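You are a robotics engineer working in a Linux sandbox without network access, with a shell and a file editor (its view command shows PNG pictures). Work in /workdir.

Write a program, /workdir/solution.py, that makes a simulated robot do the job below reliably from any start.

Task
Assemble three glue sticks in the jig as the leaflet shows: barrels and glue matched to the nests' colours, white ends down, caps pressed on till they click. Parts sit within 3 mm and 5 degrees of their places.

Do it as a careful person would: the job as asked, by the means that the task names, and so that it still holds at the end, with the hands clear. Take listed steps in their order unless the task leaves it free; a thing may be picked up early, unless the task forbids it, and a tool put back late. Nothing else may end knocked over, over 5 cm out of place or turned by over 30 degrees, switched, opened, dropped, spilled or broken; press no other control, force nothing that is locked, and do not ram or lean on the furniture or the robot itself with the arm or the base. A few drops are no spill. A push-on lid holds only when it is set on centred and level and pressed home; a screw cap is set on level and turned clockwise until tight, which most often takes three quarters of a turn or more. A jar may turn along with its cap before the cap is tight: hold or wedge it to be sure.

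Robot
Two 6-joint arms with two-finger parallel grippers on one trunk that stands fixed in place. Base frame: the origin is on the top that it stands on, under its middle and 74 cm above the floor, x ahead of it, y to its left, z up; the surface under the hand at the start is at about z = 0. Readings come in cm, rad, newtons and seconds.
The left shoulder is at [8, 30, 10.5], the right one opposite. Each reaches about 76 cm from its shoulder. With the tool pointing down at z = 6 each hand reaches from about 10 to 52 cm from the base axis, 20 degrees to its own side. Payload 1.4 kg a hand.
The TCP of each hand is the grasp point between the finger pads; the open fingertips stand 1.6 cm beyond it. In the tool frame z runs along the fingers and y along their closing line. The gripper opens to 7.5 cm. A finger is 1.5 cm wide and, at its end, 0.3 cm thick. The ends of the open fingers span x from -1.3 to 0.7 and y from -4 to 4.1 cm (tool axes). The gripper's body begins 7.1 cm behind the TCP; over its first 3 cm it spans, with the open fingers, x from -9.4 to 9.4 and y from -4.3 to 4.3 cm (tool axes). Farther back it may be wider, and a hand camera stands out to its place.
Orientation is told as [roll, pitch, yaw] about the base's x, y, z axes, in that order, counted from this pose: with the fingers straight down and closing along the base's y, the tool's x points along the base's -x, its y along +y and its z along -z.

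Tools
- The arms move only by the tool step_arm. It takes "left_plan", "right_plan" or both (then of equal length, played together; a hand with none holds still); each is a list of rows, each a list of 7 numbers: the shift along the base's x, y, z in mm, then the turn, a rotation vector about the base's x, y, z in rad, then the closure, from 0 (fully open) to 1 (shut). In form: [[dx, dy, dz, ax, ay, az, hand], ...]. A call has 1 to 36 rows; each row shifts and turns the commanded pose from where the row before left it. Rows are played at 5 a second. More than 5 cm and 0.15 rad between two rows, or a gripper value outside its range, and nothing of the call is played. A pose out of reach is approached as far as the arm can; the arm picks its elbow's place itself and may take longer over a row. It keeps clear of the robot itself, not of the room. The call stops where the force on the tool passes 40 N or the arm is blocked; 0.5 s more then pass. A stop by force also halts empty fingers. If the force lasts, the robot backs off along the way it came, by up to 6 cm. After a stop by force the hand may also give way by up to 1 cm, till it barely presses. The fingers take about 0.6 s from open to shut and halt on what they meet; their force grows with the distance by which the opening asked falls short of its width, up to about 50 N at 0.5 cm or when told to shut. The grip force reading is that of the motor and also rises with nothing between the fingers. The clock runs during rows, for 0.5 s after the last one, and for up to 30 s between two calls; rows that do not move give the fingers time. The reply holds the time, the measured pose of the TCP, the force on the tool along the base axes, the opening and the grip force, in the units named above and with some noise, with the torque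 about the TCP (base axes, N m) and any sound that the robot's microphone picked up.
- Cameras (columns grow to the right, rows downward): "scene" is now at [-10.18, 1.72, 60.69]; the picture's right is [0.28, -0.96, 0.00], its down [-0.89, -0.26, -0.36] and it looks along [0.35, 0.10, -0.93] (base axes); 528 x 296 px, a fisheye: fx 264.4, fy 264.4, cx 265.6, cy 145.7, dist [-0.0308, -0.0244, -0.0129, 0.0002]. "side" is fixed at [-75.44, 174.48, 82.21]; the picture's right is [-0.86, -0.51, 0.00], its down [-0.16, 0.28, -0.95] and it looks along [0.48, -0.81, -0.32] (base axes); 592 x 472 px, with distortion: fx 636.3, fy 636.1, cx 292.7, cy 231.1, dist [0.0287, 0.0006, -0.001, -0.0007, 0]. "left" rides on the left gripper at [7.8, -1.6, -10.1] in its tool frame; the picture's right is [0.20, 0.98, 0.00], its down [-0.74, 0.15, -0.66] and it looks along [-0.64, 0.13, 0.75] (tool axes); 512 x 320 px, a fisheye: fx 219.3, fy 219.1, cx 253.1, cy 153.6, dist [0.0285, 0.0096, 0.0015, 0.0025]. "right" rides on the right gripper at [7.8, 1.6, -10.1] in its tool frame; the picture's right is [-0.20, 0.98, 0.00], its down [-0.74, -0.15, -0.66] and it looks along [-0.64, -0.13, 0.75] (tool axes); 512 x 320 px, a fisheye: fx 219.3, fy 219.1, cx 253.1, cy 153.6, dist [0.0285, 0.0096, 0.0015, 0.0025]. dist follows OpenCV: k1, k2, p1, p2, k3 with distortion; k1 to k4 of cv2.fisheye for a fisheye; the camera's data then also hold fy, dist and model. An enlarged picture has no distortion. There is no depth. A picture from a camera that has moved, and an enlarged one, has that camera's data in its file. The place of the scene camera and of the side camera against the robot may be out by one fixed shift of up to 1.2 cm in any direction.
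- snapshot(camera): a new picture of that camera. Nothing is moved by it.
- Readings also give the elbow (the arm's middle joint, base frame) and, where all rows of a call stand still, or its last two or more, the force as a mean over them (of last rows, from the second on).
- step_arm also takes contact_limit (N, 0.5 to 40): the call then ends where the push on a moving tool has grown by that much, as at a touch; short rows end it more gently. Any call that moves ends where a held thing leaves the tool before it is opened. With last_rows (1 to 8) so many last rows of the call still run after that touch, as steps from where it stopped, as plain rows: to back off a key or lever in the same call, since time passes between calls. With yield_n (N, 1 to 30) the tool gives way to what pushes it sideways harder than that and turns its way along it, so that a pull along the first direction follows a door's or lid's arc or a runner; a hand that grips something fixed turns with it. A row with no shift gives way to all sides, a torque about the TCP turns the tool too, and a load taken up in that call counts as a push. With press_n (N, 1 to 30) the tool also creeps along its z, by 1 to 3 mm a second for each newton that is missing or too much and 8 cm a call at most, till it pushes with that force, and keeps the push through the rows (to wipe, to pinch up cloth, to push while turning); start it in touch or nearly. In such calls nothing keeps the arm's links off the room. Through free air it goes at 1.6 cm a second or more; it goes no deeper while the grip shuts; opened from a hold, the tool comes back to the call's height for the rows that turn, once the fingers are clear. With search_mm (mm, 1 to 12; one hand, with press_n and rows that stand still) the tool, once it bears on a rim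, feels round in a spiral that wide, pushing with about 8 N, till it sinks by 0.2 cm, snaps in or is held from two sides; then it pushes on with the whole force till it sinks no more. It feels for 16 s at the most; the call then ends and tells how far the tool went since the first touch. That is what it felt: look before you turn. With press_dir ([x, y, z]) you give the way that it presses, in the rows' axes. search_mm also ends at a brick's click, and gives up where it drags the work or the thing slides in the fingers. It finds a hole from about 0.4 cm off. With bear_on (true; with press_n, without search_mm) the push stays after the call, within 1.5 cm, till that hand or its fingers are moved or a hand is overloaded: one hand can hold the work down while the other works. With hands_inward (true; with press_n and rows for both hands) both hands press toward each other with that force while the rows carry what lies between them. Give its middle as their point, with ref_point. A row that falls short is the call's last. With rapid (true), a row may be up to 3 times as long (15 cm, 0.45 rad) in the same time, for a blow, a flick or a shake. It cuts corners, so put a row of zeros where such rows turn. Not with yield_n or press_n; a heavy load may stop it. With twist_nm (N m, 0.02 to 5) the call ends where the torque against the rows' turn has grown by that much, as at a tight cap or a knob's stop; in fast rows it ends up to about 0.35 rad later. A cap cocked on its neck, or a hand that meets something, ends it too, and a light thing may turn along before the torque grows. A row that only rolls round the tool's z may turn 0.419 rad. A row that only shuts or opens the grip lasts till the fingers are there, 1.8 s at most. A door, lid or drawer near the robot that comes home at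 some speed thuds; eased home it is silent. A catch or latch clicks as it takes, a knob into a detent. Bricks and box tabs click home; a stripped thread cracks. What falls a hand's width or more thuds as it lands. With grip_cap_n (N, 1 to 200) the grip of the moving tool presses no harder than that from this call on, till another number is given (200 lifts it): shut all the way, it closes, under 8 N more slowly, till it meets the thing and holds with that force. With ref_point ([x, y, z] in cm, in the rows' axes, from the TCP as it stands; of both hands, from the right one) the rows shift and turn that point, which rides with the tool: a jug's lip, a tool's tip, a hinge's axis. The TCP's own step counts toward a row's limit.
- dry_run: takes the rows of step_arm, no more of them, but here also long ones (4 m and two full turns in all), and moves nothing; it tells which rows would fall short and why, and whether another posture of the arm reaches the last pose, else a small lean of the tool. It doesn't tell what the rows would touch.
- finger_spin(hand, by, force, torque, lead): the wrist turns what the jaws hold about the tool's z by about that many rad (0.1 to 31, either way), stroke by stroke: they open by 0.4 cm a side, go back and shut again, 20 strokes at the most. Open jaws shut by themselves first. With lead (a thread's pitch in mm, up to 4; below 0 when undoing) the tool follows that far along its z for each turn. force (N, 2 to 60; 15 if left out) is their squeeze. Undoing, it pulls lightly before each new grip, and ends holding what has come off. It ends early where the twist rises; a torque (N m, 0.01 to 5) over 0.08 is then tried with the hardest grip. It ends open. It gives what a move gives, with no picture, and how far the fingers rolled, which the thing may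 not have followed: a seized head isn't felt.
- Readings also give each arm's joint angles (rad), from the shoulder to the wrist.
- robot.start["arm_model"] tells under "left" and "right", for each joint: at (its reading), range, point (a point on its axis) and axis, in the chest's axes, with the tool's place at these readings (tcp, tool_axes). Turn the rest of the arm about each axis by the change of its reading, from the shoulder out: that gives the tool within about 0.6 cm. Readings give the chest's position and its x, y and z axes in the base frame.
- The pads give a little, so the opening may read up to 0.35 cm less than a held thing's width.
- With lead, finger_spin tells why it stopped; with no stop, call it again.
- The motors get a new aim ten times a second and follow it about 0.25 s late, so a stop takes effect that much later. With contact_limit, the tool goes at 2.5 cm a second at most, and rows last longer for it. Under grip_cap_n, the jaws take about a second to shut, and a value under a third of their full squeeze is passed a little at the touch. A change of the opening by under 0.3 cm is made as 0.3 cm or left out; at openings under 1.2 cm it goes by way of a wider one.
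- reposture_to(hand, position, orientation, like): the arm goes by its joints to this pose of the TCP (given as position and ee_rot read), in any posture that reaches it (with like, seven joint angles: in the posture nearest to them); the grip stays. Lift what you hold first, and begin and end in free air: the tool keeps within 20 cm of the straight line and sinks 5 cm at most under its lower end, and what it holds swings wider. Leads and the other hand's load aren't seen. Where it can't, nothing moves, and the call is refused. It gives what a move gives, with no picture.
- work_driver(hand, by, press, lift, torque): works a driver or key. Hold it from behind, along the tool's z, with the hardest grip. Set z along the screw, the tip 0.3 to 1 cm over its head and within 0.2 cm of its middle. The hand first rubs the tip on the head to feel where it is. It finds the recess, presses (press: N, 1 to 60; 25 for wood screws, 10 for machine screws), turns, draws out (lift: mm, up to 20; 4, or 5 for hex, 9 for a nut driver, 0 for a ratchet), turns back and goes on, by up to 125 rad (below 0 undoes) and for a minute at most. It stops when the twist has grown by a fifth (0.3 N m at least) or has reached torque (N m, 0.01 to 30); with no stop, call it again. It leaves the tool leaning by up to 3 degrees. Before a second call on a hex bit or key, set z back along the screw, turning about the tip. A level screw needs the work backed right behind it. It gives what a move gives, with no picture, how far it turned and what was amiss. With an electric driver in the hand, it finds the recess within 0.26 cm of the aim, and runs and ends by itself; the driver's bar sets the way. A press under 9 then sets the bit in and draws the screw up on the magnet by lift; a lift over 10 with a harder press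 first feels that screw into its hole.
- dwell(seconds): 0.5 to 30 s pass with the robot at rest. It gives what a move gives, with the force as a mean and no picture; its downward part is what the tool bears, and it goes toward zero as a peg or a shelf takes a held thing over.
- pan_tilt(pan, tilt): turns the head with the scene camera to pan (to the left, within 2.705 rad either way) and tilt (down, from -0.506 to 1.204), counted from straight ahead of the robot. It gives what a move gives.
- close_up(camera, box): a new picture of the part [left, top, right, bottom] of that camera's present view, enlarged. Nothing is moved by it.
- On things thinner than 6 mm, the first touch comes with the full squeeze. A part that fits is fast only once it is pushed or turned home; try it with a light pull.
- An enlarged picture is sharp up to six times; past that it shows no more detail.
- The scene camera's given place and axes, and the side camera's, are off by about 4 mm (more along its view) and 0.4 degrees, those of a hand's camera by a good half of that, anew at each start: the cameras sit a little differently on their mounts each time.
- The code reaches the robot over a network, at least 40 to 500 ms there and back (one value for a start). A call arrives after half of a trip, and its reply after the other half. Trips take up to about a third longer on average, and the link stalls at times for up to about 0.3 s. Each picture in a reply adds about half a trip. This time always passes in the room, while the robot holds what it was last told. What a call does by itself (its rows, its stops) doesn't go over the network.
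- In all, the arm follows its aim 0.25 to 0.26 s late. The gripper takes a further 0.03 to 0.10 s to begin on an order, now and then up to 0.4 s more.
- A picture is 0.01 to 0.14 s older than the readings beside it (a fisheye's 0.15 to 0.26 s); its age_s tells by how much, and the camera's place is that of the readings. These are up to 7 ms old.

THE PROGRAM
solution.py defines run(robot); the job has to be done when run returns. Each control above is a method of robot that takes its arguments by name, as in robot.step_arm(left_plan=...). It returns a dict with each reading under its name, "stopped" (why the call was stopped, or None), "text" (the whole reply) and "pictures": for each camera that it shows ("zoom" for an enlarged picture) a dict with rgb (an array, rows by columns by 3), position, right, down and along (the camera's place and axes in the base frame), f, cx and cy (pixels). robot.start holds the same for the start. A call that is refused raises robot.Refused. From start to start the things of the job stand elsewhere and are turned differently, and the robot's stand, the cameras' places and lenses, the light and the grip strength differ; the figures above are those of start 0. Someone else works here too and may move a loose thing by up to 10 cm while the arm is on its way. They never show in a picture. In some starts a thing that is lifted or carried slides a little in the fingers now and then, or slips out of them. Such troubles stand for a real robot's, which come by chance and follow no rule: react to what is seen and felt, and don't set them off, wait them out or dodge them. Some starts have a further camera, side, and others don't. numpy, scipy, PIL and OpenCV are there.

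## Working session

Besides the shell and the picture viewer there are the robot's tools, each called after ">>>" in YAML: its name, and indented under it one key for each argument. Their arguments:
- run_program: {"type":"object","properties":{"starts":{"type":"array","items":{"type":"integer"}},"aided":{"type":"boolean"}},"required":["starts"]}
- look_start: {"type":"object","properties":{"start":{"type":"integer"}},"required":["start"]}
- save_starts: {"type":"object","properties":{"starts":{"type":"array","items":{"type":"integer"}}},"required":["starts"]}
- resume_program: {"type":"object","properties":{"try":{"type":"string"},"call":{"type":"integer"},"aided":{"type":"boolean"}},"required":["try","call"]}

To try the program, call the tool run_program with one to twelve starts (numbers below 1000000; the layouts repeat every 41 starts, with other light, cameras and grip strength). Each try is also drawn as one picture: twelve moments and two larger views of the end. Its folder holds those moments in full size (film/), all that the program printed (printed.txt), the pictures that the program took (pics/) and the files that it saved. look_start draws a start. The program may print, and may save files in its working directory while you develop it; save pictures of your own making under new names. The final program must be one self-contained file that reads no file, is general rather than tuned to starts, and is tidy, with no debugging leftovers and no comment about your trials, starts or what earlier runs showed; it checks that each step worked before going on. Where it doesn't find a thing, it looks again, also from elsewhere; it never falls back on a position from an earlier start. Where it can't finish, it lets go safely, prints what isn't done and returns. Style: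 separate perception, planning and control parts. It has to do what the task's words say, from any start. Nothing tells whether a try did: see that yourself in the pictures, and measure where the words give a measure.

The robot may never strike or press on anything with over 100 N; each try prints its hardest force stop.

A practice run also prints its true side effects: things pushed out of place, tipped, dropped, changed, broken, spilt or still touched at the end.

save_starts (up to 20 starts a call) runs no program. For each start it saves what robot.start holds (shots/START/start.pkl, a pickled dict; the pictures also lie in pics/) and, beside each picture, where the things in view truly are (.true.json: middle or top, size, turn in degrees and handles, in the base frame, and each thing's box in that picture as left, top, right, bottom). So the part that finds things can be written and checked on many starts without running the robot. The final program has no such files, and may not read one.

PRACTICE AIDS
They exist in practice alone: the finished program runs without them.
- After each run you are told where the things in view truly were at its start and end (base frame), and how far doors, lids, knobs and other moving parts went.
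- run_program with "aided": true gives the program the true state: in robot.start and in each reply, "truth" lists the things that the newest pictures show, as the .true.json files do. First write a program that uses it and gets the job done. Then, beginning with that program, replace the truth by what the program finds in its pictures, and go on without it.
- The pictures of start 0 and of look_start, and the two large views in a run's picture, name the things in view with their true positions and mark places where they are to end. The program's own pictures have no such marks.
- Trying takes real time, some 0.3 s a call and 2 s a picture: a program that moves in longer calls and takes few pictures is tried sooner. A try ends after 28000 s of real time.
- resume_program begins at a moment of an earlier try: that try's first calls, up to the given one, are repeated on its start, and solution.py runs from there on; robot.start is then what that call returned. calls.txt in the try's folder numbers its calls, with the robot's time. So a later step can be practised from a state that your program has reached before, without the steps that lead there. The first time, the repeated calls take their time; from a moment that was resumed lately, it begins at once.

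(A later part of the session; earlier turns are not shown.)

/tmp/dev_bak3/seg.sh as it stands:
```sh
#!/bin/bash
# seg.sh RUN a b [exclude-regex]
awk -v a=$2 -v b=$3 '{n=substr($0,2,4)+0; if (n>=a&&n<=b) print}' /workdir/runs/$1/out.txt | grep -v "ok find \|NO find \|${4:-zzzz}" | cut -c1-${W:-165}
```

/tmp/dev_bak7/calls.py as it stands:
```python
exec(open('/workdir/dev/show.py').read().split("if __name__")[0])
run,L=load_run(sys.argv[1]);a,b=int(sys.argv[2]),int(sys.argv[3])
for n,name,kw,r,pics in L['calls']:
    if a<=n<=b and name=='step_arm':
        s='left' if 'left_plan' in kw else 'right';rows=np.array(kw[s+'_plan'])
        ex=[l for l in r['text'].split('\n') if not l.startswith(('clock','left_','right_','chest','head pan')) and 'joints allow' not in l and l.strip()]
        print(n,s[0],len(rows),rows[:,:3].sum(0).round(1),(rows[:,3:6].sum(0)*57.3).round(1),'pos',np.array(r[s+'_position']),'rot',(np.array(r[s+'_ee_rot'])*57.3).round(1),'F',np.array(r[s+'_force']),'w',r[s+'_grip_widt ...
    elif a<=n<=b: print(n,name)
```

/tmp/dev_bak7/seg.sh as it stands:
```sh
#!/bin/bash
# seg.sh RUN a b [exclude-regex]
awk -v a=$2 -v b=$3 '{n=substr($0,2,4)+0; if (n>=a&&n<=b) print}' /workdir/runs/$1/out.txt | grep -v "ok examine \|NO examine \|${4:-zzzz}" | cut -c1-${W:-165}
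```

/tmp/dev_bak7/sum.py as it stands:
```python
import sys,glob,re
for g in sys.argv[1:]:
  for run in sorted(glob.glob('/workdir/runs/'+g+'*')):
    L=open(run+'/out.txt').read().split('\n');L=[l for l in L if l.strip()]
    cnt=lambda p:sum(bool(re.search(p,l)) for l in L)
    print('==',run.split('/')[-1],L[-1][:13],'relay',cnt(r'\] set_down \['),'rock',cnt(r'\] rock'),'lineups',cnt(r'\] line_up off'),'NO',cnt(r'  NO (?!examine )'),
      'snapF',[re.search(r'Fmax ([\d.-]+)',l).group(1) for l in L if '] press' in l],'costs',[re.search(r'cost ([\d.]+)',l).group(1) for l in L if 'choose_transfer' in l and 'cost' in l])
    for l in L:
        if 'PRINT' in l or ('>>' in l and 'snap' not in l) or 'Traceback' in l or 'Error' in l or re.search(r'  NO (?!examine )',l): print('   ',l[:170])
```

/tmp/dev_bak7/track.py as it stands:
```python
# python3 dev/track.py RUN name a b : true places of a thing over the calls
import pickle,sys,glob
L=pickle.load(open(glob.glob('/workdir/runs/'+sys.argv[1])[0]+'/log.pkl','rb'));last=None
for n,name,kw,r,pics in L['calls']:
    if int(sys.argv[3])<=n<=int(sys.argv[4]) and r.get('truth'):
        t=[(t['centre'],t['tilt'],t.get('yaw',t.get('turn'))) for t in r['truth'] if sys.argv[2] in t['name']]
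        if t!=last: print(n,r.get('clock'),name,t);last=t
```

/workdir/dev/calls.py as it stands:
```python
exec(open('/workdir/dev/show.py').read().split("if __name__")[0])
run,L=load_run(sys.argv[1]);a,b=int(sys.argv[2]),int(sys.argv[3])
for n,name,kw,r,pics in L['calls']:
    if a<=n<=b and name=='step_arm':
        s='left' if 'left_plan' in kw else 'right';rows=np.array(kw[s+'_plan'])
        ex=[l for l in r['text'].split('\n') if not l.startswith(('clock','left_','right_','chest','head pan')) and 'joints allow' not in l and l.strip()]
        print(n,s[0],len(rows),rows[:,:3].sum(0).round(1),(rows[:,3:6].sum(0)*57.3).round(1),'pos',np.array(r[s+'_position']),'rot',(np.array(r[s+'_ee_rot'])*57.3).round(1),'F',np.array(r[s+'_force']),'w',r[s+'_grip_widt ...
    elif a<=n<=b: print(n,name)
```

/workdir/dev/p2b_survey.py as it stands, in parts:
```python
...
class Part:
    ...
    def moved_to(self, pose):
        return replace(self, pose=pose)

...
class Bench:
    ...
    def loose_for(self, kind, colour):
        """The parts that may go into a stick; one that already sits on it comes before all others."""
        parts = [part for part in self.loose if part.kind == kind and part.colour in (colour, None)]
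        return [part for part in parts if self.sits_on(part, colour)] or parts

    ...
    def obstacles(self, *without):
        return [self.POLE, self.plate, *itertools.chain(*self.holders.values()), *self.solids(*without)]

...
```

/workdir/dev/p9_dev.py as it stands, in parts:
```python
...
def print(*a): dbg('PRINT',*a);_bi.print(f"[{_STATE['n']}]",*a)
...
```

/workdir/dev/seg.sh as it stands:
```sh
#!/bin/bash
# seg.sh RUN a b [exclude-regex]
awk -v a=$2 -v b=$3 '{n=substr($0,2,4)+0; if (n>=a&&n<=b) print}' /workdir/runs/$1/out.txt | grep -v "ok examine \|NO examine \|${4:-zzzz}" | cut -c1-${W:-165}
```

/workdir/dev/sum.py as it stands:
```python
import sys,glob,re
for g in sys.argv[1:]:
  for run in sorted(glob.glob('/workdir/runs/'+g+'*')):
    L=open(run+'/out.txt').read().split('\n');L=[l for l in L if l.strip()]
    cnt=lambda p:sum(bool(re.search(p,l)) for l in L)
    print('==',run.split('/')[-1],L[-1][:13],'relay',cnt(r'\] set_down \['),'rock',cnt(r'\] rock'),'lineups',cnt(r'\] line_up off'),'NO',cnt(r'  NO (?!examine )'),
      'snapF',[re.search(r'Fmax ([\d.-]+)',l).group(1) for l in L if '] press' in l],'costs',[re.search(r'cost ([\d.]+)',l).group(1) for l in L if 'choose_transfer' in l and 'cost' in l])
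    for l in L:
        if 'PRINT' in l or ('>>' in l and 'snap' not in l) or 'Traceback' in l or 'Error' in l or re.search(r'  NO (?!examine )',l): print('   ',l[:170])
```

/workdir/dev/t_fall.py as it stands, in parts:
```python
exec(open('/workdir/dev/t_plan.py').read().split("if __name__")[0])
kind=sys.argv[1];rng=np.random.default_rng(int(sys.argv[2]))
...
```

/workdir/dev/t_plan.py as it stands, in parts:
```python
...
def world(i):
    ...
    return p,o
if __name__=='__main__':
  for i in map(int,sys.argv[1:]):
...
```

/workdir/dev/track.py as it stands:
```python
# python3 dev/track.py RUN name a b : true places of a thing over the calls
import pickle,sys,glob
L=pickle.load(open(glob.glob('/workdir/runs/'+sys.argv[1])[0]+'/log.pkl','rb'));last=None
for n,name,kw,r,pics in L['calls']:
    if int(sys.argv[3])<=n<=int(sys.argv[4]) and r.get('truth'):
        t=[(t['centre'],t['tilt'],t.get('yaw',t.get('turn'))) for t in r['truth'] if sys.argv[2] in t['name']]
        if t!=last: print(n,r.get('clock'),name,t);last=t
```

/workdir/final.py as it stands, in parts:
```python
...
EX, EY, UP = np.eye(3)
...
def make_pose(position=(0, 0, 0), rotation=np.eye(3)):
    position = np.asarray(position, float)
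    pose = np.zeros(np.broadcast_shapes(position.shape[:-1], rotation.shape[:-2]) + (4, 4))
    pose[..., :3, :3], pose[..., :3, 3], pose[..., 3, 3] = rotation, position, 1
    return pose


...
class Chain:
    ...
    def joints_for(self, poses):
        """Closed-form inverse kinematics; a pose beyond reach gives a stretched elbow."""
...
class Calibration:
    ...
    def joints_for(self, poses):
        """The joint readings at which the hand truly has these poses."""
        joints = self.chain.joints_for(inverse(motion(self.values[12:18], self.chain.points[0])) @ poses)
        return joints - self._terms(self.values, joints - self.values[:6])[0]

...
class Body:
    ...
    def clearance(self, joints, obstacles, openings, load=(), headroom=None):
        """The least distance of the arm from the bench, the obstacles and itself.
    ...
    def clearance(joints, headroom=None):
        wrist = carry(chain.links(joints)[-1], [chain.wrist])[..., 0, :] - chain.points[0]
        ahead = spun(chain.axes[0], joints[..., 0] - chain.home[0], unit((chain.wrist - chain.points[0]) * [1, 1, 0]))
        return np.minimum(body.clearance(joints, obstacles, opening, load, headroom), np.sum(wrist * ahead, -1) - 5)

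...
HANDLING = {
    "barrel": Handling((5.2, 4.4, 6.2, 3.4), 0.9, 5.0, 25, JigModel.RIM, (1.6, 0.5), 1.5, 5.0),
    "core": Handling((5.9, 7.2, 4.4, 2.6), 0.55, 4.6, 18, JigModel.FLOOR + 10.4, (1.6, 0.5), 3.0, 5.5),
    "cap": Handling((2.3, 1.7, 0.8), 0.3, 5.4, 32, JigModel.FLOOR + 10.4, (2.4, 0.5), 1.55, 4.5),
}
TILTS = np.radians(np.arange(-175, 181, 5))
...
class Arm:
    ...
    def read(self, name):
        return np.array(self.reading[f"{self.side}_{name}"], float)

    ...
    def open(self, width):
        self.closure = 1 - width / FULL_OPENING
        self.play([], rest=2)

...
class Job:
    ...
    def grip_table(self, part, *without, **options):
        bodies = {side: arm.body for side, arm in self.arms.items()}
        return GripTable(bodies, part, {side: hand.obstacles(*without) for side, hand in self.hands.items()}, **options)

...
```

>>> run_program:
  starts: [140,141,142,143,144,145,146,147,148,149,150,151]
  aided: true

```text
start 140: the program ran to its end; ended at 536 s after 392 calls; force stops 0; side effects: none; picture: runs/027_start140/film.png
truly, at the start (base frame, cm): yellow stick barrel middle [28.9, 22.5, 2.6], turned -90.0 degrees; yellow glue core middle [15.3, -15.8, 4.8], turned -94.0 degrees; purple stick barrel middle [28.9, 35.5, 2.6], turned -90.0 degrees; purple glue core middle [14.8, -21.8, 4.8], turned -94.0 degrees; blue stick barrel middle [28.9, 29.0, 2.6], turned -90.0 degrees; blue glue core middle [15.7, -9.8, 4.8], turned -94.0 degrees; jumbo stick cap middle [30.4, -25.7, 1.9], turned -80.0 degrees; jumbo stick cap middle [31.5, -31.6, 1.9], turned -80.0 degrees; jumbo stick cap middle [32.6, -37.5, 1.9], turned -80.0 degrees; stick cap tray middle [31.5, -31.6, 0.6], turned -80.0 degrees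; glue core tray middle [15.3, -15.8, 0.6], turned -94.0 degrees; leaflet middle [58.2, 0.0, 13.3], turned -89.0 degrees
truly, at the end (base frame, cm): yellow stick barrel middle [28.0, 7.5, 6.4], turned -150.0 degrees; yellow glue core middle [28.0, 7.5, 7.8], turned -67.0 degrees; purple stick barrel middle [28.0, 0.0, 6.4], turned -140.0 degrees; purple glue core middle [28.0, 0.0, 7.8], turned -47.0 degrees; blue stick barrel middle [28.0, -7.5, 6.4], turned -149.0 degrees; blue glue core middle [28.0, -7.5, 7.8], turned -72.0 degrees; jumbo stick cap middle [28.0, 7.5, 11.5], turned 1.0 degrees; jumbo stick cap middle [28.0, 0.0, 11.5], turned 2.0 degrees; jumbo stick cap middle [28.0, -7.5, 11.5], turned 2.0 degrees
[392] All three glue sticks are assembled.

start 141: the program ran to its end; ended at 619 s after 433 calls; force stops 0; side effects: none; picture: runs/027_start141/film.png
truly, at the start (base frame, cm): yellow stick barrel middle [28.9, 32.5, 2.6], turned -90.0 degrees; yellow glue core middle [14.8, -11.3, 4.8], turned -68.0 degrees; purple stick barrel middle [28.9, 45.5, 2.6], turned -90.0 degrees; purple glue core middle [17.0, -16.9, 4.8], turned -68.0 degrees; blue stick barrel middle [28.9, 39.0, 2.6], turned -90.0 degrees; blue glue core middle [12.6, -5.7, 4.8], turned -68.0 degrees; jumbo stick cap middle [31.5, -18.9, 1.9], turned -82.0 degrees; jumbo stick cap middle [32.3, -24.9, 1.9], turned -82.0 degrees; jumbo stick cap middle [33.2, -30.8, 1.9], turned -82.0 degrees; stick cap tray middle [32.3, -24.9, 0.6], turned -82.0 degrees; leaflet middle [55.0, 18.9, 13.3], turned -98.0 degrees; glue core tray middle [14.8, -11.3, 0.6], turned -68.0 degrees
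truly, at the end (base frame, cm): yellow stick barrel middle [28.0, 17.5, 6.4], turned -88.0 degrees; yellow glue core middle [28.0, 17.5, 7.8], turned -9.0 degrees; purple stick barrel middle [28.0, 10.0, 6.4], turned -91.0 degrees; purple glue core middle [28.0, 10.0, 7.8], turned -26.0 degrees; blue stick barrel middle [28.0, 2.5, 6.4], turned -142.0 degrees; blue glue core middle [28.0, 2.5, 7.8], turned -41.0 degrees; jumbo stick cap middle [28.0, 2.5, 11.5], turned -72.0 degrees; jumbo stick cap middle [28.0, 10.0, 11.5], turned -72.0 degrees; jumbo stick cap middle [28.0, 17.5, 11.5], turned -23.0 degrees
[77] Setback: the fingers do not get hold of the purple barrel
[433] All three glue sticks are assembled.

start 142: the program ran to its end; ended at 741 s after 437 calls; force stops 0; side effects: none; picture: runs/027_start142/film.png
truly, at the start (base frame, cm): yellow stick barrel middle [28.9, 42.5, 2.6], turned -90.0 degrees; yellow glue core middle [13.7, -5.5, 4.8], turned -108.0 degrees; purple stick barrel middle [28.9, 55.5, 2.6], turned -90.0 degrees; purple glue core middle [11.8, -11.2, 4.8], turned -108.0 degrees; blue stick barrel middle [28.9, 49.0, 2.6], turned -90.0 degrees; blue glue core middle [15.5, 0.2, 4.8], turned -108.0 degrees; jumbo stick cap middle [33.0, -4.3, 1.9], turned -79.0 degrees; jumbo stick cap middle [34.1, -10.2, 1.9], turned -79.0 degrees; jumbo stick cap middle [35.2, -16.1, 1.9], turned -79.0 degrees; stick cap tray middle [34.1, -10.2, 0.6], turned -79.0 degrees; glue core tray middle [13.7, -5.5, 0.6], turned -108.0 degrees
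truly, at the end (base frame, cm): yellow stick barrel middle [28.0, 27.5, 6.4], turned -129.0 degrees; yellow glue core middle [28.1, 27.5, 7.8], turned -45.0 degrees; purple stick barrel middle [28.0, 20.0, 6.4], turned -148.0 degrees; purple glue core middle [28.0, 20.0, 7.8], turned -33.0 degrees; blue stick barrel middle [28.0, 12.5, 6.4], turned -26.0 degrees; blue glue core middle [28.0, 12.5, 7.8], turned -68.0 degrees; jumbo stick cap middle [28.0, 12.5, 11.5], turned -80.0 degrees; jumbo stick cap middle [28.0, 20.0, 11.5], turned -81.0 degrees; jumbo stick cap middle [28.0, 27.5, 11.5], turned -88.0 degrees
[437] All three glue sticks are assembled.

start 143: the program ran to its end; ended at 680 s after 417 calls; force stops 0; side effects: none; picture: runs/027_start143/film.png
truly, at the start (base frame, cm): yellow stick barrel middle [28.9, 2.5, 2.6], turned -90.0 degrees; yellow glue core middle [16.7, -49.7, 4.8], turned -84.0 degrees; purple stick barrel middle [28.9, 15.5, 2.6], turned -90.0 degrees; purple glue core middle [17.3, -55.6, 4.8], turned -84.0 degrees; blue stick barrel middle [28.9, 9.0, 2.6], turned -90.0 degrees; blue glue core middle [16.0, -43.7, 4.8], turned -84.0 degrees; jumbo stick cap middle [33.3, -44.3, 1.9], turned -72.0 degrees; jumbo stick cap middle [35.2, -50.0, 1.9], turned -72.0 degrees; jumbo stick cap middle [37.0, -55.7, 1.9], turned -72.0 degrees; glue core tray middle [16.7, -49.7, 0.6], turned -84.0 degrees; stick cap tray middle [35.2, -50.0, 0.6], turned -72.0 degrees; leaflet middle [52.7, -12.4, 13.3], turned -99.0 degrees
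truly, at the end (base frame, cm): yellow stick barrel middle [28.0, -12.5, 6.4], turned -151.0 degrees; yellow glue core middle [28.0, -12.5, 7.8], turned 25.0 degrees; purple stick barrel middle [28.0, -20.0, 6.4], turned -150.0 degrees; purple glue core middle [28.0, -20.0, 7.8], turned 14.0 degrees; blue stick barrel middle [28.0, -27.4, 6.4], turned -154.0 degrees; blue glue core middle [28.0, -27.5, 7.8], turned 1.0 degrees; jumbo stick cap middle [28.0, -27.4, 11.5], turned -35.0 degrees; jumbo stick cap middle [28.0, -20.0, 11.5], turned -23.0 degrees; jumbo stick cap middle [28.0, -12.5, 11.5], turned 8.0 degrees
[417] All three glue sticks are assembled.

start 144: the program ran to its end; ended at 533 s after 391 calls; force stops 0; side effects: none; picture: runs/027_start144/film.png
truly, at the start (base frame, cm): yellow stick barrel middle [28.9, 2.5, 2.6], turned -90.0 degrees; yellow glue core middle [17.1, -49.6, 4.8], turned -115.0 degrees; purple stick barrel middle [28.9, 15.5, 2.6], turned -90.0 degrees; purple glue core middle [14.5, -55.1, 4.8], turned -115.0 degrees; blue stick barrel middle [28.9, 9.0, 2.6], turned -90.0 degrees; blue glue core middle [19.7, -44.2, 4.8], turned -115.0 degrees; jumbo stick cap middle [30.5, -38.9, 1.9], turned -90.0 degrees; jumbo stick cap middle [30.6, -44.9, 1.9], turned -90.0 degrees; jumbo stick cap middle [30.6, -50.9, 1.9], turned -90.0 degrees; leaflet middle [52.1, -17.8, 13.3], turned -88.0 degrees; stick cap tray middle [30.6, -44.9, 0.6], turned -90.0 degrees; glue core tray middle [17.1, -49.6, 0.6], turned -115.0 degrees
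truly, at the end (base frame, cm): yellow stick barrel middle [28.0, -12.5, 6.4], turned -152.0 degrees; yellow glue core middle [28.0, -12.5, 7.8], turned 9.0 degrees; purple stick barrel middle [28.0, -20.0, 6.4], turned -149.0 degrees; purple glue core middle [28.0, -20.0, 7.8], turned 31.0 degrees; blue stick barrel middle [27.9, -27.5, 6.4], turned -148.0 degrees; blue glue core middle [27.9, -27.5, 7.8], turned -25.0 degrees; jumbo stick cap middle [28.0, -20.0, 11.5], turned -25.0 degrees; jumbo stick cap middle [27.9, -27.5, 11.5], turned -49.0 degrees; jumbo stick cap middle [28.0, -12.5, 11.5], turned -20.0 degrees
[391] All three glue sticks are assembled.

start 145: the program ran to its end; ended at 644 s after 419 calls; force stops 0; side effects: none; picture: runs/027_start145/film.png
truly, at the start (base frame, cm): yellow stick barrel middle [28.9, 32.5, 2.6], turned -90.0 degrees; yellow glue core middle [20.7, -22.4, 4.8], turned -120.0 degrees; purple stick barrel middle [28.9, 45.5, 2.6], turned -90.0 degrees; purple glue core middle [17.7, -27.6, 4.8], turned -120.0 degrees; blue stick barrel middle [28.9, 39.0, 2.6], turned -90.0 degrees; blue glue core middle [23.7, -17.2, 4.8], turned -120.0 degrees; jumbo stick cap middle [38.8, -12.4, 1.9], turned -74.0 degrees; jumbo stick cap middle [40.4, -18.2, 1.9], turned -74.0 degrees; jumbo stick cap middle [42.1, -24.0, 1.9], turned -74.0 degrees; stick cap tray middle [40.4, -18.2, 0.6], turned -74.0 degrees; leaflet middle [53.5, 17.6, 13.3], turned -85.0 degrees; glue core tray middle [20.7, -22.4, 0.6], turned -120.0 degrees
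truly, at the end (base frame, cm): yellow stick barrel middle [28.0, 17.5, 6.4], turned -159.0 degrees; yellow glue core middle [28.0, 17.5, 7.8], turned -83.0 degrees; purple stick barrel middle [28.0, 10.0, 6.4], turned -111.0 degrees; purple glue core middle [27.9, 10.0, 7.8], turned -56.0 degrees; blue stick barrel middle [28.0, 2.4, 6.4], turned -130.0 degrees; blue glue core middle [28.0, 2.5, 7.8], turned -77.0 degrees; jumbo stick cap middle [28.0, 2.4, 11.5], turned -88.0 degrees; jumbo stick cap middle [28.0, 10.0, 11.5], turned -73.0 degrees; jumbo stick cap middle [28.0, 17.5, 11.5], turned 27.0 degrees
[419] All three glue sticks are assembled.

start 146: the program ran to its end; ended at 763 s after 535 calls; force stops 0; side effects: none; picture: runs/027_start146/film.png
truly, at the start (base frame, cm): yellow stick barrel middle [28.9, 22.5, 2.6], turned -90.0 degrees; yellow glue core middle [22.0, -29.9, 4.8], turned -113.0 degrees; purple stick barrel middle [28.9, 35.5, 2.6], turned -90.0 degrees; purple glue core middle [19.6, -35.4, 4.8], turned -113.0 degrees; blue stick barrel middle [28.9, 29.0, 2.6], turned -90.0 degrees; blue glue core middle [24.4, -24.4, 4.8], turned -113.0 degrees; jumbo stick cap middle [35.9, -15.9, 1.9], turned -81.0 degrees; jumbo stick cap middle [36.8, -21.8, 1.9], turned -81.0 degrees; jumbo stick cap middle [37.7, -27.7, 1.9], turned -81.0 degrees; stick cap tray middle [36.8, -21.8, 0.6], turned -81.0 degrees; glue core tray middle [22.0, -29.9, 0.6], turned -113.0 degrees; leaflet middle [56.3, -0.7, 13.3], turned -96.0 degrees
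truly, at the end (base frame, cm): yellow stick barrel middle [28.0, 7.4, 6.4], turned -157.0 degrees; yellow glue core middle [28.0, 7.4, 7.8], turned -29.0 degrees; purple stick barrel middle [28.0, 0.0, 6.4], turned -149.0 degrees; purple glue core middle [28.0, 0.1, 7.8], turned -76.0 degrees; blue stick barrel middle [28.0, -7.6, 6.4], turned -59.0 degrees; blue glue core middle [28.0, -7.6, 7.8], turned -87.0 degrees; jumbo stick cap middle [28.0, 7.4, 11.5], turned -71.0 degrees; jumbo stick cap middle [28.0, 0.0, 11.5], turned -1.0 degrees; jumbo stick cap middle [28.0, -7.6, 11.5], turned -1.0 degrees
[36] Setback: the fingers do not get hold of the blue barrel
[165] Setback: the fingers do not get hold of the yellow barrel
[535] All three glue sticks are assembled.

start 147: the program ran to its end; ended at 854 s after 515 calls; force stops 0; side effects: none; picture: runs/027_start147/film.png
truly, at the start (base frame, cm): yellow stick barrel middle [28.9, 32.5, 2.6], turned -90.0 degrees; yellow glue core middle [17.5, -8.5, 4.8], turned -70.0 degrees; purple stick barrel middle [28.9, 45.5, 2.6], turned -90.0 degrees; purple glue core middle [19.5, -14.2, 4.8], turned -70.0 degrees; blue stick barrel middle [28.9, 39.0, 2.6], turned -90.0 degrees; blue glue core middle [15.5, -2.9, 4.8], turned -70.0 degrees; jumbo stick cap middle [46.8, -10.5, 1.9], turned -84.0 degrees; jumbo stick cap middle [47.5, -16.5, 1.9], turned -84.0 degrees; jumbo stick cap middle [48.2, -22.5, 1.9], turned -84.0 degrees; leaflet middle [49.6, 18.7, 13.3], turned -81.0 degrees; stick cap tray middle [47.5, -16.5, 0.6], turned -84.0 degrees; glue core tray middle [17.5, -8.5, 0.6], turned -70.0 degrees
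truly, at the end (base frame, cm): yellow stick barrel middle [28.0, 17.5, 6.4], turned -90.0 degrees; yellow glue core middle [28.0, 17.6, 7.8], turned -22.0 degrees; purple stick barrel middle [27.9, 10.0, 6.4], turned 61.0 degrees; purple glue core middle [28.0, 10.0, 7.8], turned -89.0 degrees; blue stick barrel middle [27.9, 2.5, 6.4], turned 6.0 degrees; blue glue core middle [28.0, 2.5, 7.8], turned -53.0 degrees; jumbo stick cap middle [28.0, 17.5, 11.5], turned -173.0 degrees; jumbo stick cap middle [27.9, 10.0, 11.5], turned 16.0 degrees; jumbo stick cap middle [27.9, 2.5, 11.5], turned 17.0 degrees
[118] Setback: the purple barrel is not seen in the fingers
[158] Setback: the purple barrel is not where it was
[515] All three glue sticks are assembled.

start 148: the program ran to its end; ended at 712 s after 489 calls; force stops 0; side effects: none; picture: runs/027_start148/film.png
truly, at the start (base frame, cm): yellow stick barrel middle [28.9, 32.5, 2.6], turned -90.0 degrees; yellow glue core middle [15.5, -12.0, 4.8], turned -120.0 degrees; purple stick barrel middle [28.9, 45.5, 2.6], turned -90.0 degrees; purple glue core middle [12.5, -17.2, 4.8], turned -120.0 degrees; blue stick barrel middle [28.9, 39.0, 2.6], turned -90.0 degrees; blue glue core middle [18.5, -6.8, 4.8], turned -120.0 degrees; jumbo stick cap middle [39.1, -15.0, 1.9], turned -120.0 degrees; jumbo stick cap middle [36.1, -20.2, 1.9], turned -120.0 degrees; jumbo stick cap middle [33.0, -25.4, 1.9], turned -120.0 degrees; leaflet middle [50.2, 15.2, 13.3], turned -85.0 degrees; stick cap tray middle [36.1, -20.2, 0.6], turned -120.0 degrees; glue core tray middle [15.5, -12.0, 0.6], turned -120.0 degrees
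truly, at the end (base frame, cm): yellow stick barrel middle [28.0, 17.5, 6.4], turned -101.0 degrees; yellow glue core middle [28.0, 17.5, 7.8], turned -80.0 degrees; purple stick barrel middle [28.0, 10.0, 6.4], turned -116.0 degrees; purple glue core middle [28.0, 10.1, 7.8], turned -51.0 degrees; blue stick barrel middle [28.0, 2.4, 6.4], turned -12.0 degrees; blue glue core middle [28.0, 2.5, 7.8], turned -76.0 degrees; jumbo stick cap middle [28.0, 2.4, 11.5], turned -84.0 degrees; jumbo stick cap middle [28.0, 17.5, 11.5], turned -150.0 degrees; jumbo stick cap middle [28.0, 10.0, 11.5], turned -65.0 degrees
[489] All three glue sticks are assembled.

start 149: the program ran to its end; ended at 597 s after 427 calls; force stops 0; side effects: none; picture: runs/027_start149/film.png
truly, at the start (base frame, cm): yellow stick barrel middle [28.9, 32.5, 2.6], turned -90.0 degrees; yellow glue core middle [11.7, -5.3, 4.8], turned -81.0 degrees; purple stick barrel middle [28.9, 45.5, 2.6], turned -90.0 degrees; purple glue core middle [12.6, -11.2, 4.8], turned -81.0 degrees; blue stick barrel middle [28.9, 39.0, 2.6], turned -90.0 degrees; blue glue core middle [10.8, 0.6, 4.8], turned -81.0 degrees; jumbo stick cap middle [46.9, -11.1, 1.9], turned -75.0 degrees; jumbo stick cap middle [48.5, -16.9, 1.9], turned -75.0 degrees; jumbo stick cap middle [50.1, -22.7, 1.9], turned -75.0 degrees; leaflet middle [56.7, 21.0, 13.3], turned -92.0 degrees; stick cap tray middle [48.5, -16.9, 0.6], turned -75.0 degrees; glue core tray middle [11.7, -5.3, 0.6], turned -81.0 degrees
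truly, at the end (base frame, cm): yellow stick barrel middle [28.0, 17.5, 6.4], turned -154.0 degrees; yellow glue core middle [27.9, 17.5, 7.8], turned 7.0 degrees; purple stick barrel middle [27.9, 10.0, 6.4], turned -91.0 degrees; purple glue core middle [28.0, 10.1, 7.8], turned -133.0 degrees; blue stick barrel middle [28.0, 2.5, 6.4], turned -141.0 degrees; blue glue core middle [28.0, 2.5, 7.8], turned 0.0 degrees; jumbo stick cap middle [27.9, 10.0, 11.5], turned 5.0 degrees; jumbo stick cap middle [28.0, 17.5, 11.5], turned -154.0 degrees; jumbo stick cap middle [28.0, 2.5, 11.5], turned 3.0 degrees
[427] All three glue sticks are assembled.

start 150: the program ran to its end; ended at 653 s after 445 calls; force stops 0; side effects: none; picture: runs/027_start150/film.png
truly, at the start (base frame, cm): yellow stick barrel middle [28.9, 32.5, 2.6], turned -90.0 degrees; yellow glue core middle [14.4, -11.4, 4.8], turned -73.0 degrees; purple stick barrel middle [28.9, 45.5, 2.6], turned -90.0 degrees; purple glue core middle [16.1, -17.1, 4.8], turned -73.0 degrees; blue stick barrel middle [28.9, 39.0, 2.6], turned -90.0 degrees; blue glue core middle [12.6, -5.6, 4.8], turned -73.0 degrees; jumbo stick cap middle [28.6, -18.5, 1.9], turned -68.0 degrees; jumbo stick cap middle [30.8, -24.1, 1.9], turned -68.0 degrees; jumbo stick cap middle [33.1, -29.7, 1.9], turned -68.0 degrees; stick cap tray middle [30.8, -24.1, 0.6], turned -68.0 degrees; leaflet middle [54.7, 17.3, 13.3], turned -95.0 degrees; glue core tray middle [14.4, -11.4, 0.6], turned -73.0 degrees
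truly, at the end (base frame, cm): yellow stick barrel middle [28.0, 17.4, 6.4], turned -151.0 degrees; yellow glue core middle [28.0, 17.5, 7.8], turned -24.0 degrees; purple stick barrel middle [28.0, 10.0, 6.4], turned -111.0 degrees; purple glue core middle [28.0, 10.0, 7.8], turned -39.0 degrees; blue stick barrel middle [28.0, 2.5, 6.4], turned -142.0 degrees; blue glue core middle [27.9, 2.5, 7.8], turned -49.0 degrees; jumbo stick cap middle [28.0, 10.0, 11.5], turned -67.0 degrees; jumbo stick cap middle [28.0, 17.4, 11.5], turned -10.0 degrees; jumbo stick cap middle [28.0, 2.5, 11.5], turned 12.0 degrees
[417] Setback: the cap has not snapped on
[445] All three glue sticks are assembled.

start 151: the program ran to its end; ended at 664 s after 432 calls; force stops 0; side effects: none; picture: runs/027_start151/film.png
truly, at the start (base frame, cm): yellow stick barrel middle [28.9, 17.5, 2.6], turned -90.0 degrees; yellow glue core middle [20.0, -29.7, 4.8], turned -79.0 degrees; purple stick barrel middle [28.9, 30.5, 2.6], turned -90.0 degrees; purple glue core middle [21.2, -35.6, 4.8], turned -79.0 degrees; blue stick barrel middle [28.9, 24.0, 2.6], turned -90.0 degrees; blue glue core middle [18.9, -23.8, 4.8], turned -79.0 degrees; jumbo stick cap middle [40.6, -32.9, 1.9], turned -123.0 degrees; jumbo stick cap middle [37.3, -37.9, 1.9], turned -123.0 degrees; jumbo stick cap middle [34.0, -42.9, 1.9], turned -123.0 degrees; stick cap tray middle [37.3, -37.9, 0.6], turned -123.0 degrees; glue core tray middle [20.0, -29.7, 0.6], turned -79.0 degrees; leaflet middle [56.7, -3.8, 13.3], turned -92.0 degrees
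truly, at the end (base frame, cm): yellow stick barrel middle [28.0, 2.5, 6.4], turned -134.0 degrees; yellow glue core middle [28.0, 2.5, 7.8], turned 40.0 degrees; purple stick barrel middle [28.0, -5.0, 6.4], turned -149.0 degrees; purple glue core middle [28.0, -5.0, 7.8], turned 43.0 degrees; blue stick barrel middle [28.0, -12.5, 6.4], turned -153.0 degrees; jumbo stick cap middle [28.0, -12.5, 11.5], turned -103.0 degrees; jumbo stick cap middle [28.0, -5.0, 11.5], turned -83.0 degrees; jumbo stick cap middle [28.0, 2.5, 11.5], turned -73.0 degrees
[432] All three glue sticks are assembled.
```

```bash
cd /workdir; python3 dev/sum.py 027 | cut -c1-200 | grep -v "NO seen_in_seat"; python3 dev/track.py 027_start151 "blue glue" 150 440 | tail -3; python3 dev/calls.py 027_start141 71 77 | cut -c1-170;  python3 dev/calls.py 027_start146 30 36 | cut -c1-170; python3 dev/calls.py 027_start146 160 165 | cut -c1-170
```

```text
== 027_start140 [ 392   536]  relay 0 rock 1 lineups 9 NO 0 snapF ['16.3', '23.5', '13.9'] costs ['2.9', '4.3', '3.2', '0.1', '0.7', '0.2', '0.8', '0.8', '2.0']
    [ 392   536] PRINT All three glue sticks are assembled.
== 027_start141 [ 433   618]  relay 1 rock 0 lineups 9 NO 1 snapF ['26.6', '14.0', '18.3', '18.3'] costs ['3.0', '3.6', '3.5', '1.9', '2.1', '0.2', '0.2', '0.2', '1.0', '2.2', '4.1']
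    [  77   142] PRINT Setback: the fingers do not get hold of the purple barrel
    [ 433   618] PRINT All three glue sticks are assembled.
== 027_start142 [ 437   741]  relay 2 rock 0 lineups 9 NO 2 snapF ['17.7', '26.1', '16.5'] costs ['1.7', '1.1', '1.9', '2.3', '4.6', '0.2', '0.4', '0.2', '1.0', '0.9', '2.4']
    [  80   205]   NO find_mouth jig  like 0.05 sup 0.67 n 277 d [-0.04  0.04  0.01] 0.4deg
    [  82   210]   NO find_mouth jig  like 0.04 sup 0.66 n 270 d [ 0.03 -0.01  0.04] 0.4deg
    [ 437   741] PRINT All three glue sticks are assembled.
== 027_start143 [ 417   680]  relay 1 rock 0 lineups 9 NO 0 snapF ['24.5', '27.7', '11.1'] costs ['4.5', '4.4', '1.9', '1.1', '0.2', '0.3', '0.1', '0.7', '0.8', '0.9']
    [ 417   680] PRINT All three glue sticks are assembled.
== 027_start144 [ 391   533]  relay 0 rock 1 lineups 9 NO 0 snapF ['20.6', '25.9', '13.6'] costs ['3.7', '2.9', '3.9', '0.2', '0.3', '0.1', '0.7', '0.7', '0.8']
    [ 391   533] PRINT All three glue sticks are assembled.
== 027_start145 [ 419   644]  relay 0 rock 1 lineups 9 NO 0 snapF ['20.7', '21.8', '12.8'] costs ['4.0', '3.6', '4.4', '0.2', '1.5', '0.2', '1.0', '2.1', '4.0']
    [ 419   644] PRINT All three glue sticks are assembled.
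== 027_start146 [ 535   763]  relay 2 rock 0 lineups 9 NO 2 snapF ['26.8', '20.5', '26.4'] costs ['2.8', '4.1', '1.7', '2.5', '3.2', '1.7', '1.2', '0.3', '0.9', '0.2', '0.7', '0.7', '2.0']
    [  36   100] PRINT Setback: the fingers do not get hold of the blue barrel
    [ 165   302] PRINT Setback: the fingers do not get hold of the yellow barrel
    [ 535   763] PRINT All three glue sticks are assembled.
== 027_start147 [ 515   854]  relay 4 rock 1 lineups 9 NO 5 snapF ['22.9', '16.3', '24.0'] costs ['1.7', '1.7', '5.0', '1.5', '3.4', '1.9', '1.4', '2.6', '0.1', '0.2', '0.1', '1.1', '2.1', '3.4']
    [  68   170]   NO find_mouth jig  like 0.02 sup 0.66 n 181 d [ 0.09 -0.03 -0.  ] 0.4deg
    [  72   176]   NO find_mouth jig  like 0.01 sup 0.54 n 130 d [ 0.05 -0.02 -0.04] 0.4deg
    [ 116   260]   NO measure_grip barrel purple like 0.44 sup 0.48 n 66 d [ 0.05 -0.01  0.01] 0.2deg centre [28.71  9.73  9.67] tilt 5.8 true [27.9, 10.1, 9.7] 1
    [ 118   260] PRINT Setback: the purple barrel is not seen in the fingers
    [ 158   372]   NO sight barrel purple like 0.37 sup 0.30 n 46 d [-2.41  2.79 -0.27] 4.9deg centre [14.13 16.19  1.48] tilt 89.0 true [17.4, 21.1, 1.7] 90
    [ 158   372] PRINT Setback: the purple barrel is not where it was
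    [ 515   854] PRINT All three glue sticks are assembled.
== 027_start148 [ 489   712]  relay 2 rock 1 lineups 9 NO 1 snapF ['23.7', '18.9', '23.5'] costs ['2.1', '1.4', '3.2', '1.7', '2.2', '0.2', '0.3', '0.1', '0.9', '2.4', '2.3']
    [  76   187]   NO find_mouth jig  like 0.04 sup 0.66 n 225 d [ 0.07 -0.01 -0.01] 0.7deg
    [ 489   712] PRINT All three glue sticks are assembled.
== 027_start149 [ 427   597]  relay 0 rock 0 lineups 9 NO 0 snapF ['21.5', '17.1', '25.4'] costs ['2.7', '4.6', '3.3', '0.6', '0.2', '0.2', '1.0', '2.1', '3.3']
    [ 427   597] PRINT All three glue sticks are assembled.
== 027_start150 [ 445   653]  relay 0 rock 0 lineups 9 NO 0 snapF ['24.0', '26.3', '16.4', '19.2', '23.8'] costs ['3.2', '3.8', '3.7', '0.1', '0.3', '0.1', '0.9', '1.9', '3.4', '0.2']
    [ 417   612] PRINT Setback: the cap has not snapped on
    [ 445   653] PRINT All three glue sticks are assembled.
== 027_start151 [ 432   664]  relay 0 rock 1 lineups 10 NO 0 snapF ['19.8', '19.7', '17.9'] costs ['3.0', '4.0', '3.1', '0.2', '0.5', '0.6', '0.8', '0.7', '1.0']
    [ 432   664] PRINT All three glue sticks are assembled.
339 528.0 step_arm [([27.9, -12.6, 7.8], 1, -69.0)]
340 529.9 step_arm [([27.9, -12.6, 7.8], 0, -69.0)]
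345 None snapshot []
71 l 1 [-10.1   3.1  -1.9] [-0.3  2.3  0. ] pos [28.87 45.79  7.91] rot [1.5 6.9 0.6] F [1.2 0.3 0.8] w 5.04 
72 close_up
73 l 5 [ -2.2   0.  -38.3] [ 0.2 19.4 -0. ] pos [28.4  45.91  3.98] rot [ 1.7 26.3  0.7] F [-2.3 -0.2  0. ] w 5.04 
74 l 1 [  2.5  -1.2 -11. ] [-0. -0. -0.] pos [28.61 45.79  3.05] rot [ 1.6 26.5  0.6] F [-4.4 -2.8 -1. ] w 5.04 
75 l 5 [0. 0. 0.] [0. 0. 0.] pos [28.55 45.59  2.95] rot [ 1.  26.7  0.5] F [-0.9 -0.9 -1.2] w 3.95 
76 l 2 [0. 0. 0.] [0. 0. 0.] pos [28.56 45.57  2.95] rot [ 1.  26.7  0.6] F [0.  0.3 0.1] w 5.04 
77 l 5 [ 2.3  2.4 49.9] [  0.6 -19.8  -0.3] pos [28.81 45.9   7.82] rot [2.1 7.9 0.6] F [0.9 0.2 0. ] w 5.04 
30 close_up
31 l 5 [ -1.5   1.  -39.7] [-0.1 19.2 -0.3] pos [28.78 28.97  3.75] rot [-0.6 24.8  5.5] F [-3.7  0.   0.3] w 4.99 
32 l 1 [  0.6   0.6 -10.6] [ 0. -0.  0.] pos [28.9  29.11  2.97] rot [-0.5 25.   5.8] F [-0.4  0.3  0.2] w 4.99 
33 l 1 [-0.6 -0.8 -2.8] [-0.  0.  0.] pos [28.94 29.05  2.74] rot [-0.5 25.1  5.7] F [ 0.1 -0.5  1. ] w 4.99 
34 l 5 [0. 0. 0.] [0. 0. 0.] pos [28.94 28.81  2.69] rot [-1.2 25.1  5.7] F [-2.2 -1.1  0.9] w 3.97 
35 l 2 [0. 0. 0.] [0. 0. 0.] pos [28.87 28.91  2.59] rot [-1.  25.1  5.8] F [-0.3  0.4 -0.4] w 4.96 
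36 l 5 [ 1.3  1.3 53.3] [  0.8 -19.5  -0.2] pos [29.04 29.03  7.99] rot [-2.3  6.4  4.9] F [-0.3 -1.2 -0.7] w 4.96 
160 close_up
161 l 5 [  0.1   0.5 -38.8] [ 0.  18.8 -0.1] pos [28.53 22.58  3.93] rot [-0.3 25.1  5.7] F [-3.7  0.5 -0.1] w 5.06 
162 l 1 [  3.   -1.6 -12.3] [ 0.  0. -0.] pos [28.78 22.51  2.73] rot [-0.3 25.7  5.8] F [-2.5 -0.3  0.3] w 5.06 
163 l 5 [0. 0. 0.] [0. 0. 0.] pos [28.78 22.21  2.78] rot [-1.2 25.8  5.7] F [-1.8 -0.3  0.4] w 3.94 
164 l 2 [0. 0. 0.] [0. 0. 0.] pos [28.79 22.21  2.78] rot [-1.2 25.8  5.8] F [-0.9 -0.8  0.2] w 4.96 
165 l 5 [ 1.2  2.  51.2] [  0.7 -19.8  -0. ] pos [28.99 22.61  7.93] rot [-2.2  6.4  5.2] F [ 2.4 -0.2  0.3] w 4.96 
```

```bash
cd /workdir; cat > dev/t_h.py <<'E'
exec(open('/workdir/dev/t_plan.py').read().split("if __name__")[0])
np.set_printoptions(precision=1,suppress=True,linewidth=200)
H=(3.4,3.7,4.0,4.3,4.6,5.2);HANDLING['barrel']=replace(HANDLING['barrel'],heights=H)
for i in (0,3,22):
    job,bench,yj=world(i)
    for col in ('blue','yellow'):
        p=bench.loose_for('barrel',col)[0];h=HANDLING['barrel'];inside=p.moved_to(make_pose(bench.nests[col]+(h.mouth-h.depth)*UP))
        src=job.grip_table(p,p);tg=job.grip_table(inside,in_jig=True);tot=(src.cost+tg.cost)[0]-0.4*np.arange(len(H))[:,None]
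        k=tot.argmin(1);b=job.arms['left'].body
        print(i,col,'cost',tot.min(1),'tilt',np.degrees(TILTS[k]),'gap',np.array([b.clearance(b.calibration.joints_for(src.poses[0,j,k[j]]),job.hands['left'].obstacles(p),(5.0,3.3)) for j in range(len(H))]).round(2).tolist())
E
python3 dev/t_h.py; grep -h "take left .* barrel cost [2-5].* gamma [5-7]" runs/02[27]*/out.txt | sed 's/.*gamma/gamma/' | tr -d '[]' | awk '{g=$2*3.14159/180; printf "%s:%.1f ", $2, $4*sin(g)+$6*cos(g)}'
```

```text
0 blue cost [3.5 3.  2.7 2.5 2.5 2.9] tilt [65. 65. 65. 65. 65. 65.] gap [0.28, 0.3, 0.3, 0.3, 0.3, 0.13]
0 yellow cost [ 4.   3.5  3.2  3.   2.9 11.6] tilt [65. 65. 65. 65. 65. 70.] gap [0.28, 0.3, 0.3, 0.3, 0.3, 0.09]
3 blue cost [4.5 4.  3.7 3.5 3.5 3.9] tilt [65. 65. 65. 65. 65. 65.] gap [0.28, 0.3, 0.3, 0.3, 0.3, 0.13]
3 yellow cost [ 4.4  3.9  3.6  3.4  3.3 11.9] tilt [65. 65. 65. 65. 65. 70.] gap [0.28, 0.3, 0.3, 0.3, 0.3, 0.09]
22 blue cost [ inf  inf  inf  4.2  4.1 12.8] tilt [-175. -175. -175.   70.   70.   70.] gap [-9.7, -9.6, -9.48, 0.38, 0.12, 0.05]
22 yellow cost [ 5.7  inf  inf  4.2  3.7 12. ] tilt [  65. -175. -175.   70.   70.   70.] gap [0.11, -16.34, -15.89, 0.59, 0.51, -0.02]
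64:4.4 65:4.3 64:4.3 70:5.1 65:4.5 74:5.4 65:4.6 65:4.5 69:4.2 70:5.4 64:4.9 64:4.4 65:5.0 64:4.4 66:5.2 64:4.4 64:5.1 65:4.3 65:4.5 65:5.1 64:4.5 62:4.7 65:4.3 64:4.4 70:5.2 64:5.2 66:5.2 69:4.4 65:5.4 64:5.1 64:4.4 65:5.3 70:5.1 65:5.1 70:4.5 70:4.6 70:4.6 64:5.3 64:4.5 70:4.6 64:5.0 70:4.4 69:4.4 70:4.3 65:5.3 61:6.1 64:5.3 70:4.3 64:5.2 65:5.1 65:5.1 64:5.0 64:5.2 69:4.3 65:5.3 
```

```bash
cd /workdir; W=170 dev/seg.sh 027_start147 100 160 "settle\|end open\|survey leaflet\|NO seen_in"; W=170 dev/seg.sh 027_start150 385 445 "settle\|ok measure_grip\|end open\|survey leaflet"; python3 dev/multi.py 400 4 027_start147:68:find_m 027_start147:116,117,118:measure
```

```text
[ 104   252]   ok measure_grip barrel purple like 0.44 sup 0.67 n 89 d [-0.05 -0.02  0.03] 0.3deg centre [28.17  9.66 10.59] tilt 0.2 true [27.8, 10.0, 10.8] 1
[ 104   252]   ok find_mouth jig  like 0.00 sup 0.85 n 223 d [ 0.    0.05 -0.01] 1.1deg
[ 113   260]   ok measure_grip barrel purple like 0.42 sup 0.53 n 75 d [0.08 0.06 0.14] 0.9deg centre [28.42  9.8   9.59] tilt 0.7 true [27.9, 10.1, 9.7] 1
[ 114   260]   ok measure_grip barrel purple like 0.42 sup 0.52 n 73 d [-0.02  0.05 -0.01] 0.3deg centre [28.26  9.8   9.44] tilt 0.2 true [27.9, 10.1, 9.7] 1
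[ 115   260]   ok measure_grip barrel purple like 0.44 sup 0.52 n 71 d [ 0.91 -0.11  0.23] 5.3deg centre [28.68  9.73  9.66] tilt 5.5 true [27.9, 10.1, 9.7] 1
[ 116   260]   NO measure_grip barrel purple like 0.44 sup 0.48 n 66 d [ 0.05 -0.01  0.01] 0.2deg centre [28.71  9.73  9.67] tilt 5.8 true [27.9, 10.1, 9.7] 1
[ 117   260]   ok measure_grip barrel purple like 0.43 sup 0.51 n 72 d [-0.9   0.15 -0.24] 5.4deg centre [28.27  9.8   9.44] tilt 0.1 true [27.9, 10.1, 9.7] 1
[ 118   260]   ok measure_grip barrel purple like 0.42 sup 0.52 n 71 d [ 0.89 -0.15  0.24] 5.3deg centre [28.68  9.73  9.66] tilt 5.4 true [27.9, 10.1, 9.7] 1
[ 118   260] line_up raised the purple barrel is not seen in the fingers
[ 118   260] PRINT Setback: the purple barrel is not seen in the fingers
[ 122   281]   ok measure_grip barrel purple like 0.71 sup 0.74 n 81 d [-0.42 -0.01  0.71] 5.1deg centre [28.54 44.81  8.81] tilt 76.6 true [28.9, 45.5, 8.6] 75
[ 123   281]   ok measure_grip barrel purple like 0.69 sup 0.70 n 76 d [-0.05  0.02  0.03] 0.2deg centre [28.49 44.84  8.82] tilt 76.7 true [28.9, 45.5, 8.6] 75
[ 129   289] lower barrel insert short 1.53 off [-0.24 -0.02  1.53] F [ 0.  -1.   0.8]
[ 131   291] set_down [23.3  44.93  2.89] [ 1.   -0.01 -0.03]
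[ 131   291] check_seat barrel purple
[ 133   296] choose_transfer purple barrel [28.49 44.88  2.74] left cost 1.5 stage (array([19.89, 17.37,  1.65]), array([-0.71, -0.71,  0.  ]), 0)
[ 136   331]   ok sight barrel purple like 0.86 sup 0.81 n 184 d [-0.09 -0.12 -0.22] 0.5deg centre [28.4  44.8   2.54] tilt 91.4 true [28.7, 45.4, 2.6] 91
[ 138   333]   ok sight barrel purple like 0.87 sup 0.79 n 181 d [ 0.13 -0.12  0.04] 0.2deg centre [28.53 44.67  2.58] tilt 91.4 true [28.7, 45.4, 2.6] 91
[ 143   340]   ok measure_grip barrel purple like 0.65 sup 0.75 n 139 d [-0.05  0.06  0.09] 0.5deg centre [28.54 44.69  7.46] tilt 91.7 true [28.7, 45.4, 7.5] 91
[ 143   340] take left purple barrel cost 1.5 w 3.16 gamma 105 in_tool [ 5.22  0.06 -0.84]
[ 145   348]   ok measure_grip barrel purple like 0.81 sup 0.64 n 119 d [ 0.   -0.01  0.04] 0.2deg centre [16.13 13.49  6.96] tilt 89.9 true [15.9, 14.1, 7.0] 90
[ 151   355] lower barrel set down short 1.18 off [0.14 0.19 1.18] F [-0.1 -0.3 -0.3]
[ 153   357] set_down [19.89 17.37  1.65] [-0.71 -0.71  0.  ]
[ 155   363] choose_transfer purple barrel [16.22 13.69  1.65] left cost 3.4 stage None
[ 158   372]   NO sight barrel purple like 0.37 sup 0.30 n 46 d [-2.41  2.79 -0.27] 4.9deg centre [14.13 16.19  1.48] tilt 89.0 true [17.4, 21.1, 1.7] 90
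[ 158   372] take raised the purple barrel is not where it was
[ 158   372] PRINT Setback: the purple barrel is not where it was
[ 387   576]   ok find_mouth filled barrel yellow like 0.67 sup 0.97 n 105 d [ 0.07 -0.03  0.  ] 0.5deg centre [27.97 17.72  6.9 ] tilt 0.5 true [28.0, 17.5, 6.4] 0
[ 395   584] line_up off [0.08 0.07 0.69] tilt 0.9 shift [0.03 0.07 0.2 ] in_tool [ 1.12 -0.06  1.84]
[ 400   589] lower cap insert short 0.10 off [-0.02 -0.02  0.1 ] F [0.6 1.8 0.3]
[ 407   598] press False foot [27.7  17.65 10.08] Fmax 16.4 F [-3.4 -7.7 -3.7]
[ 415   610] press False foot [27.62 17.78 10.11] Fmax 19.2 F [-1.4 -3.9 -1.5]
[ 417   612] PRINT Setback: the cap has not snapped on
[ 422   620]   ok seen_in_seat cap None like 0.88 sup 0.87 n 68 d [ 0.08  0.   -0.03] 0.6deg centre [28.07 17.63 11.47] tilt 0.6 true [28.0, 17.5, 11.6] 0
[ 422   620] check_seat cap yellow
[ 423   620] choose_transfer cap [28.07 17.63 11.47] left cost 0.2 stage None
[ 426   627]   ok sight cap None like 0.90 sup 0.89 n 70 d [-0.15 -0.19 -0.04] 0.4deg centre [27.92 17.43 11.43] tilt 0.8 true [28.0, 17.5, 11.6] 0
[ 428   629]   ok sight cap None like 0.91 sup 0.88 n 72 d [-0.04  0.03  0.03] 0.1deg centre [27.88 17.46 11.46] tilt 0.9 true [28.0, 17.5, 11.6] 0
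[ 439   642]    >> step_arm heard: snap
[ 441   645] press True foot [27.94 17.24  9.97] Fmax 23.8 F [0.8 1.4 3.5]
[ 444   648]   ok seen_in_seat cap None like 0.89 sup 0.90 n 70 d [-0.02 -0.16 -0.16] 0.8deg centre [27.97 17.46 11.34] tilt 0.8 true [28.0, 17.4, 11.5] 0
[ 445   653] place cap yellow
[ 445   653] PRINT All three glue sticks are assembled.
```

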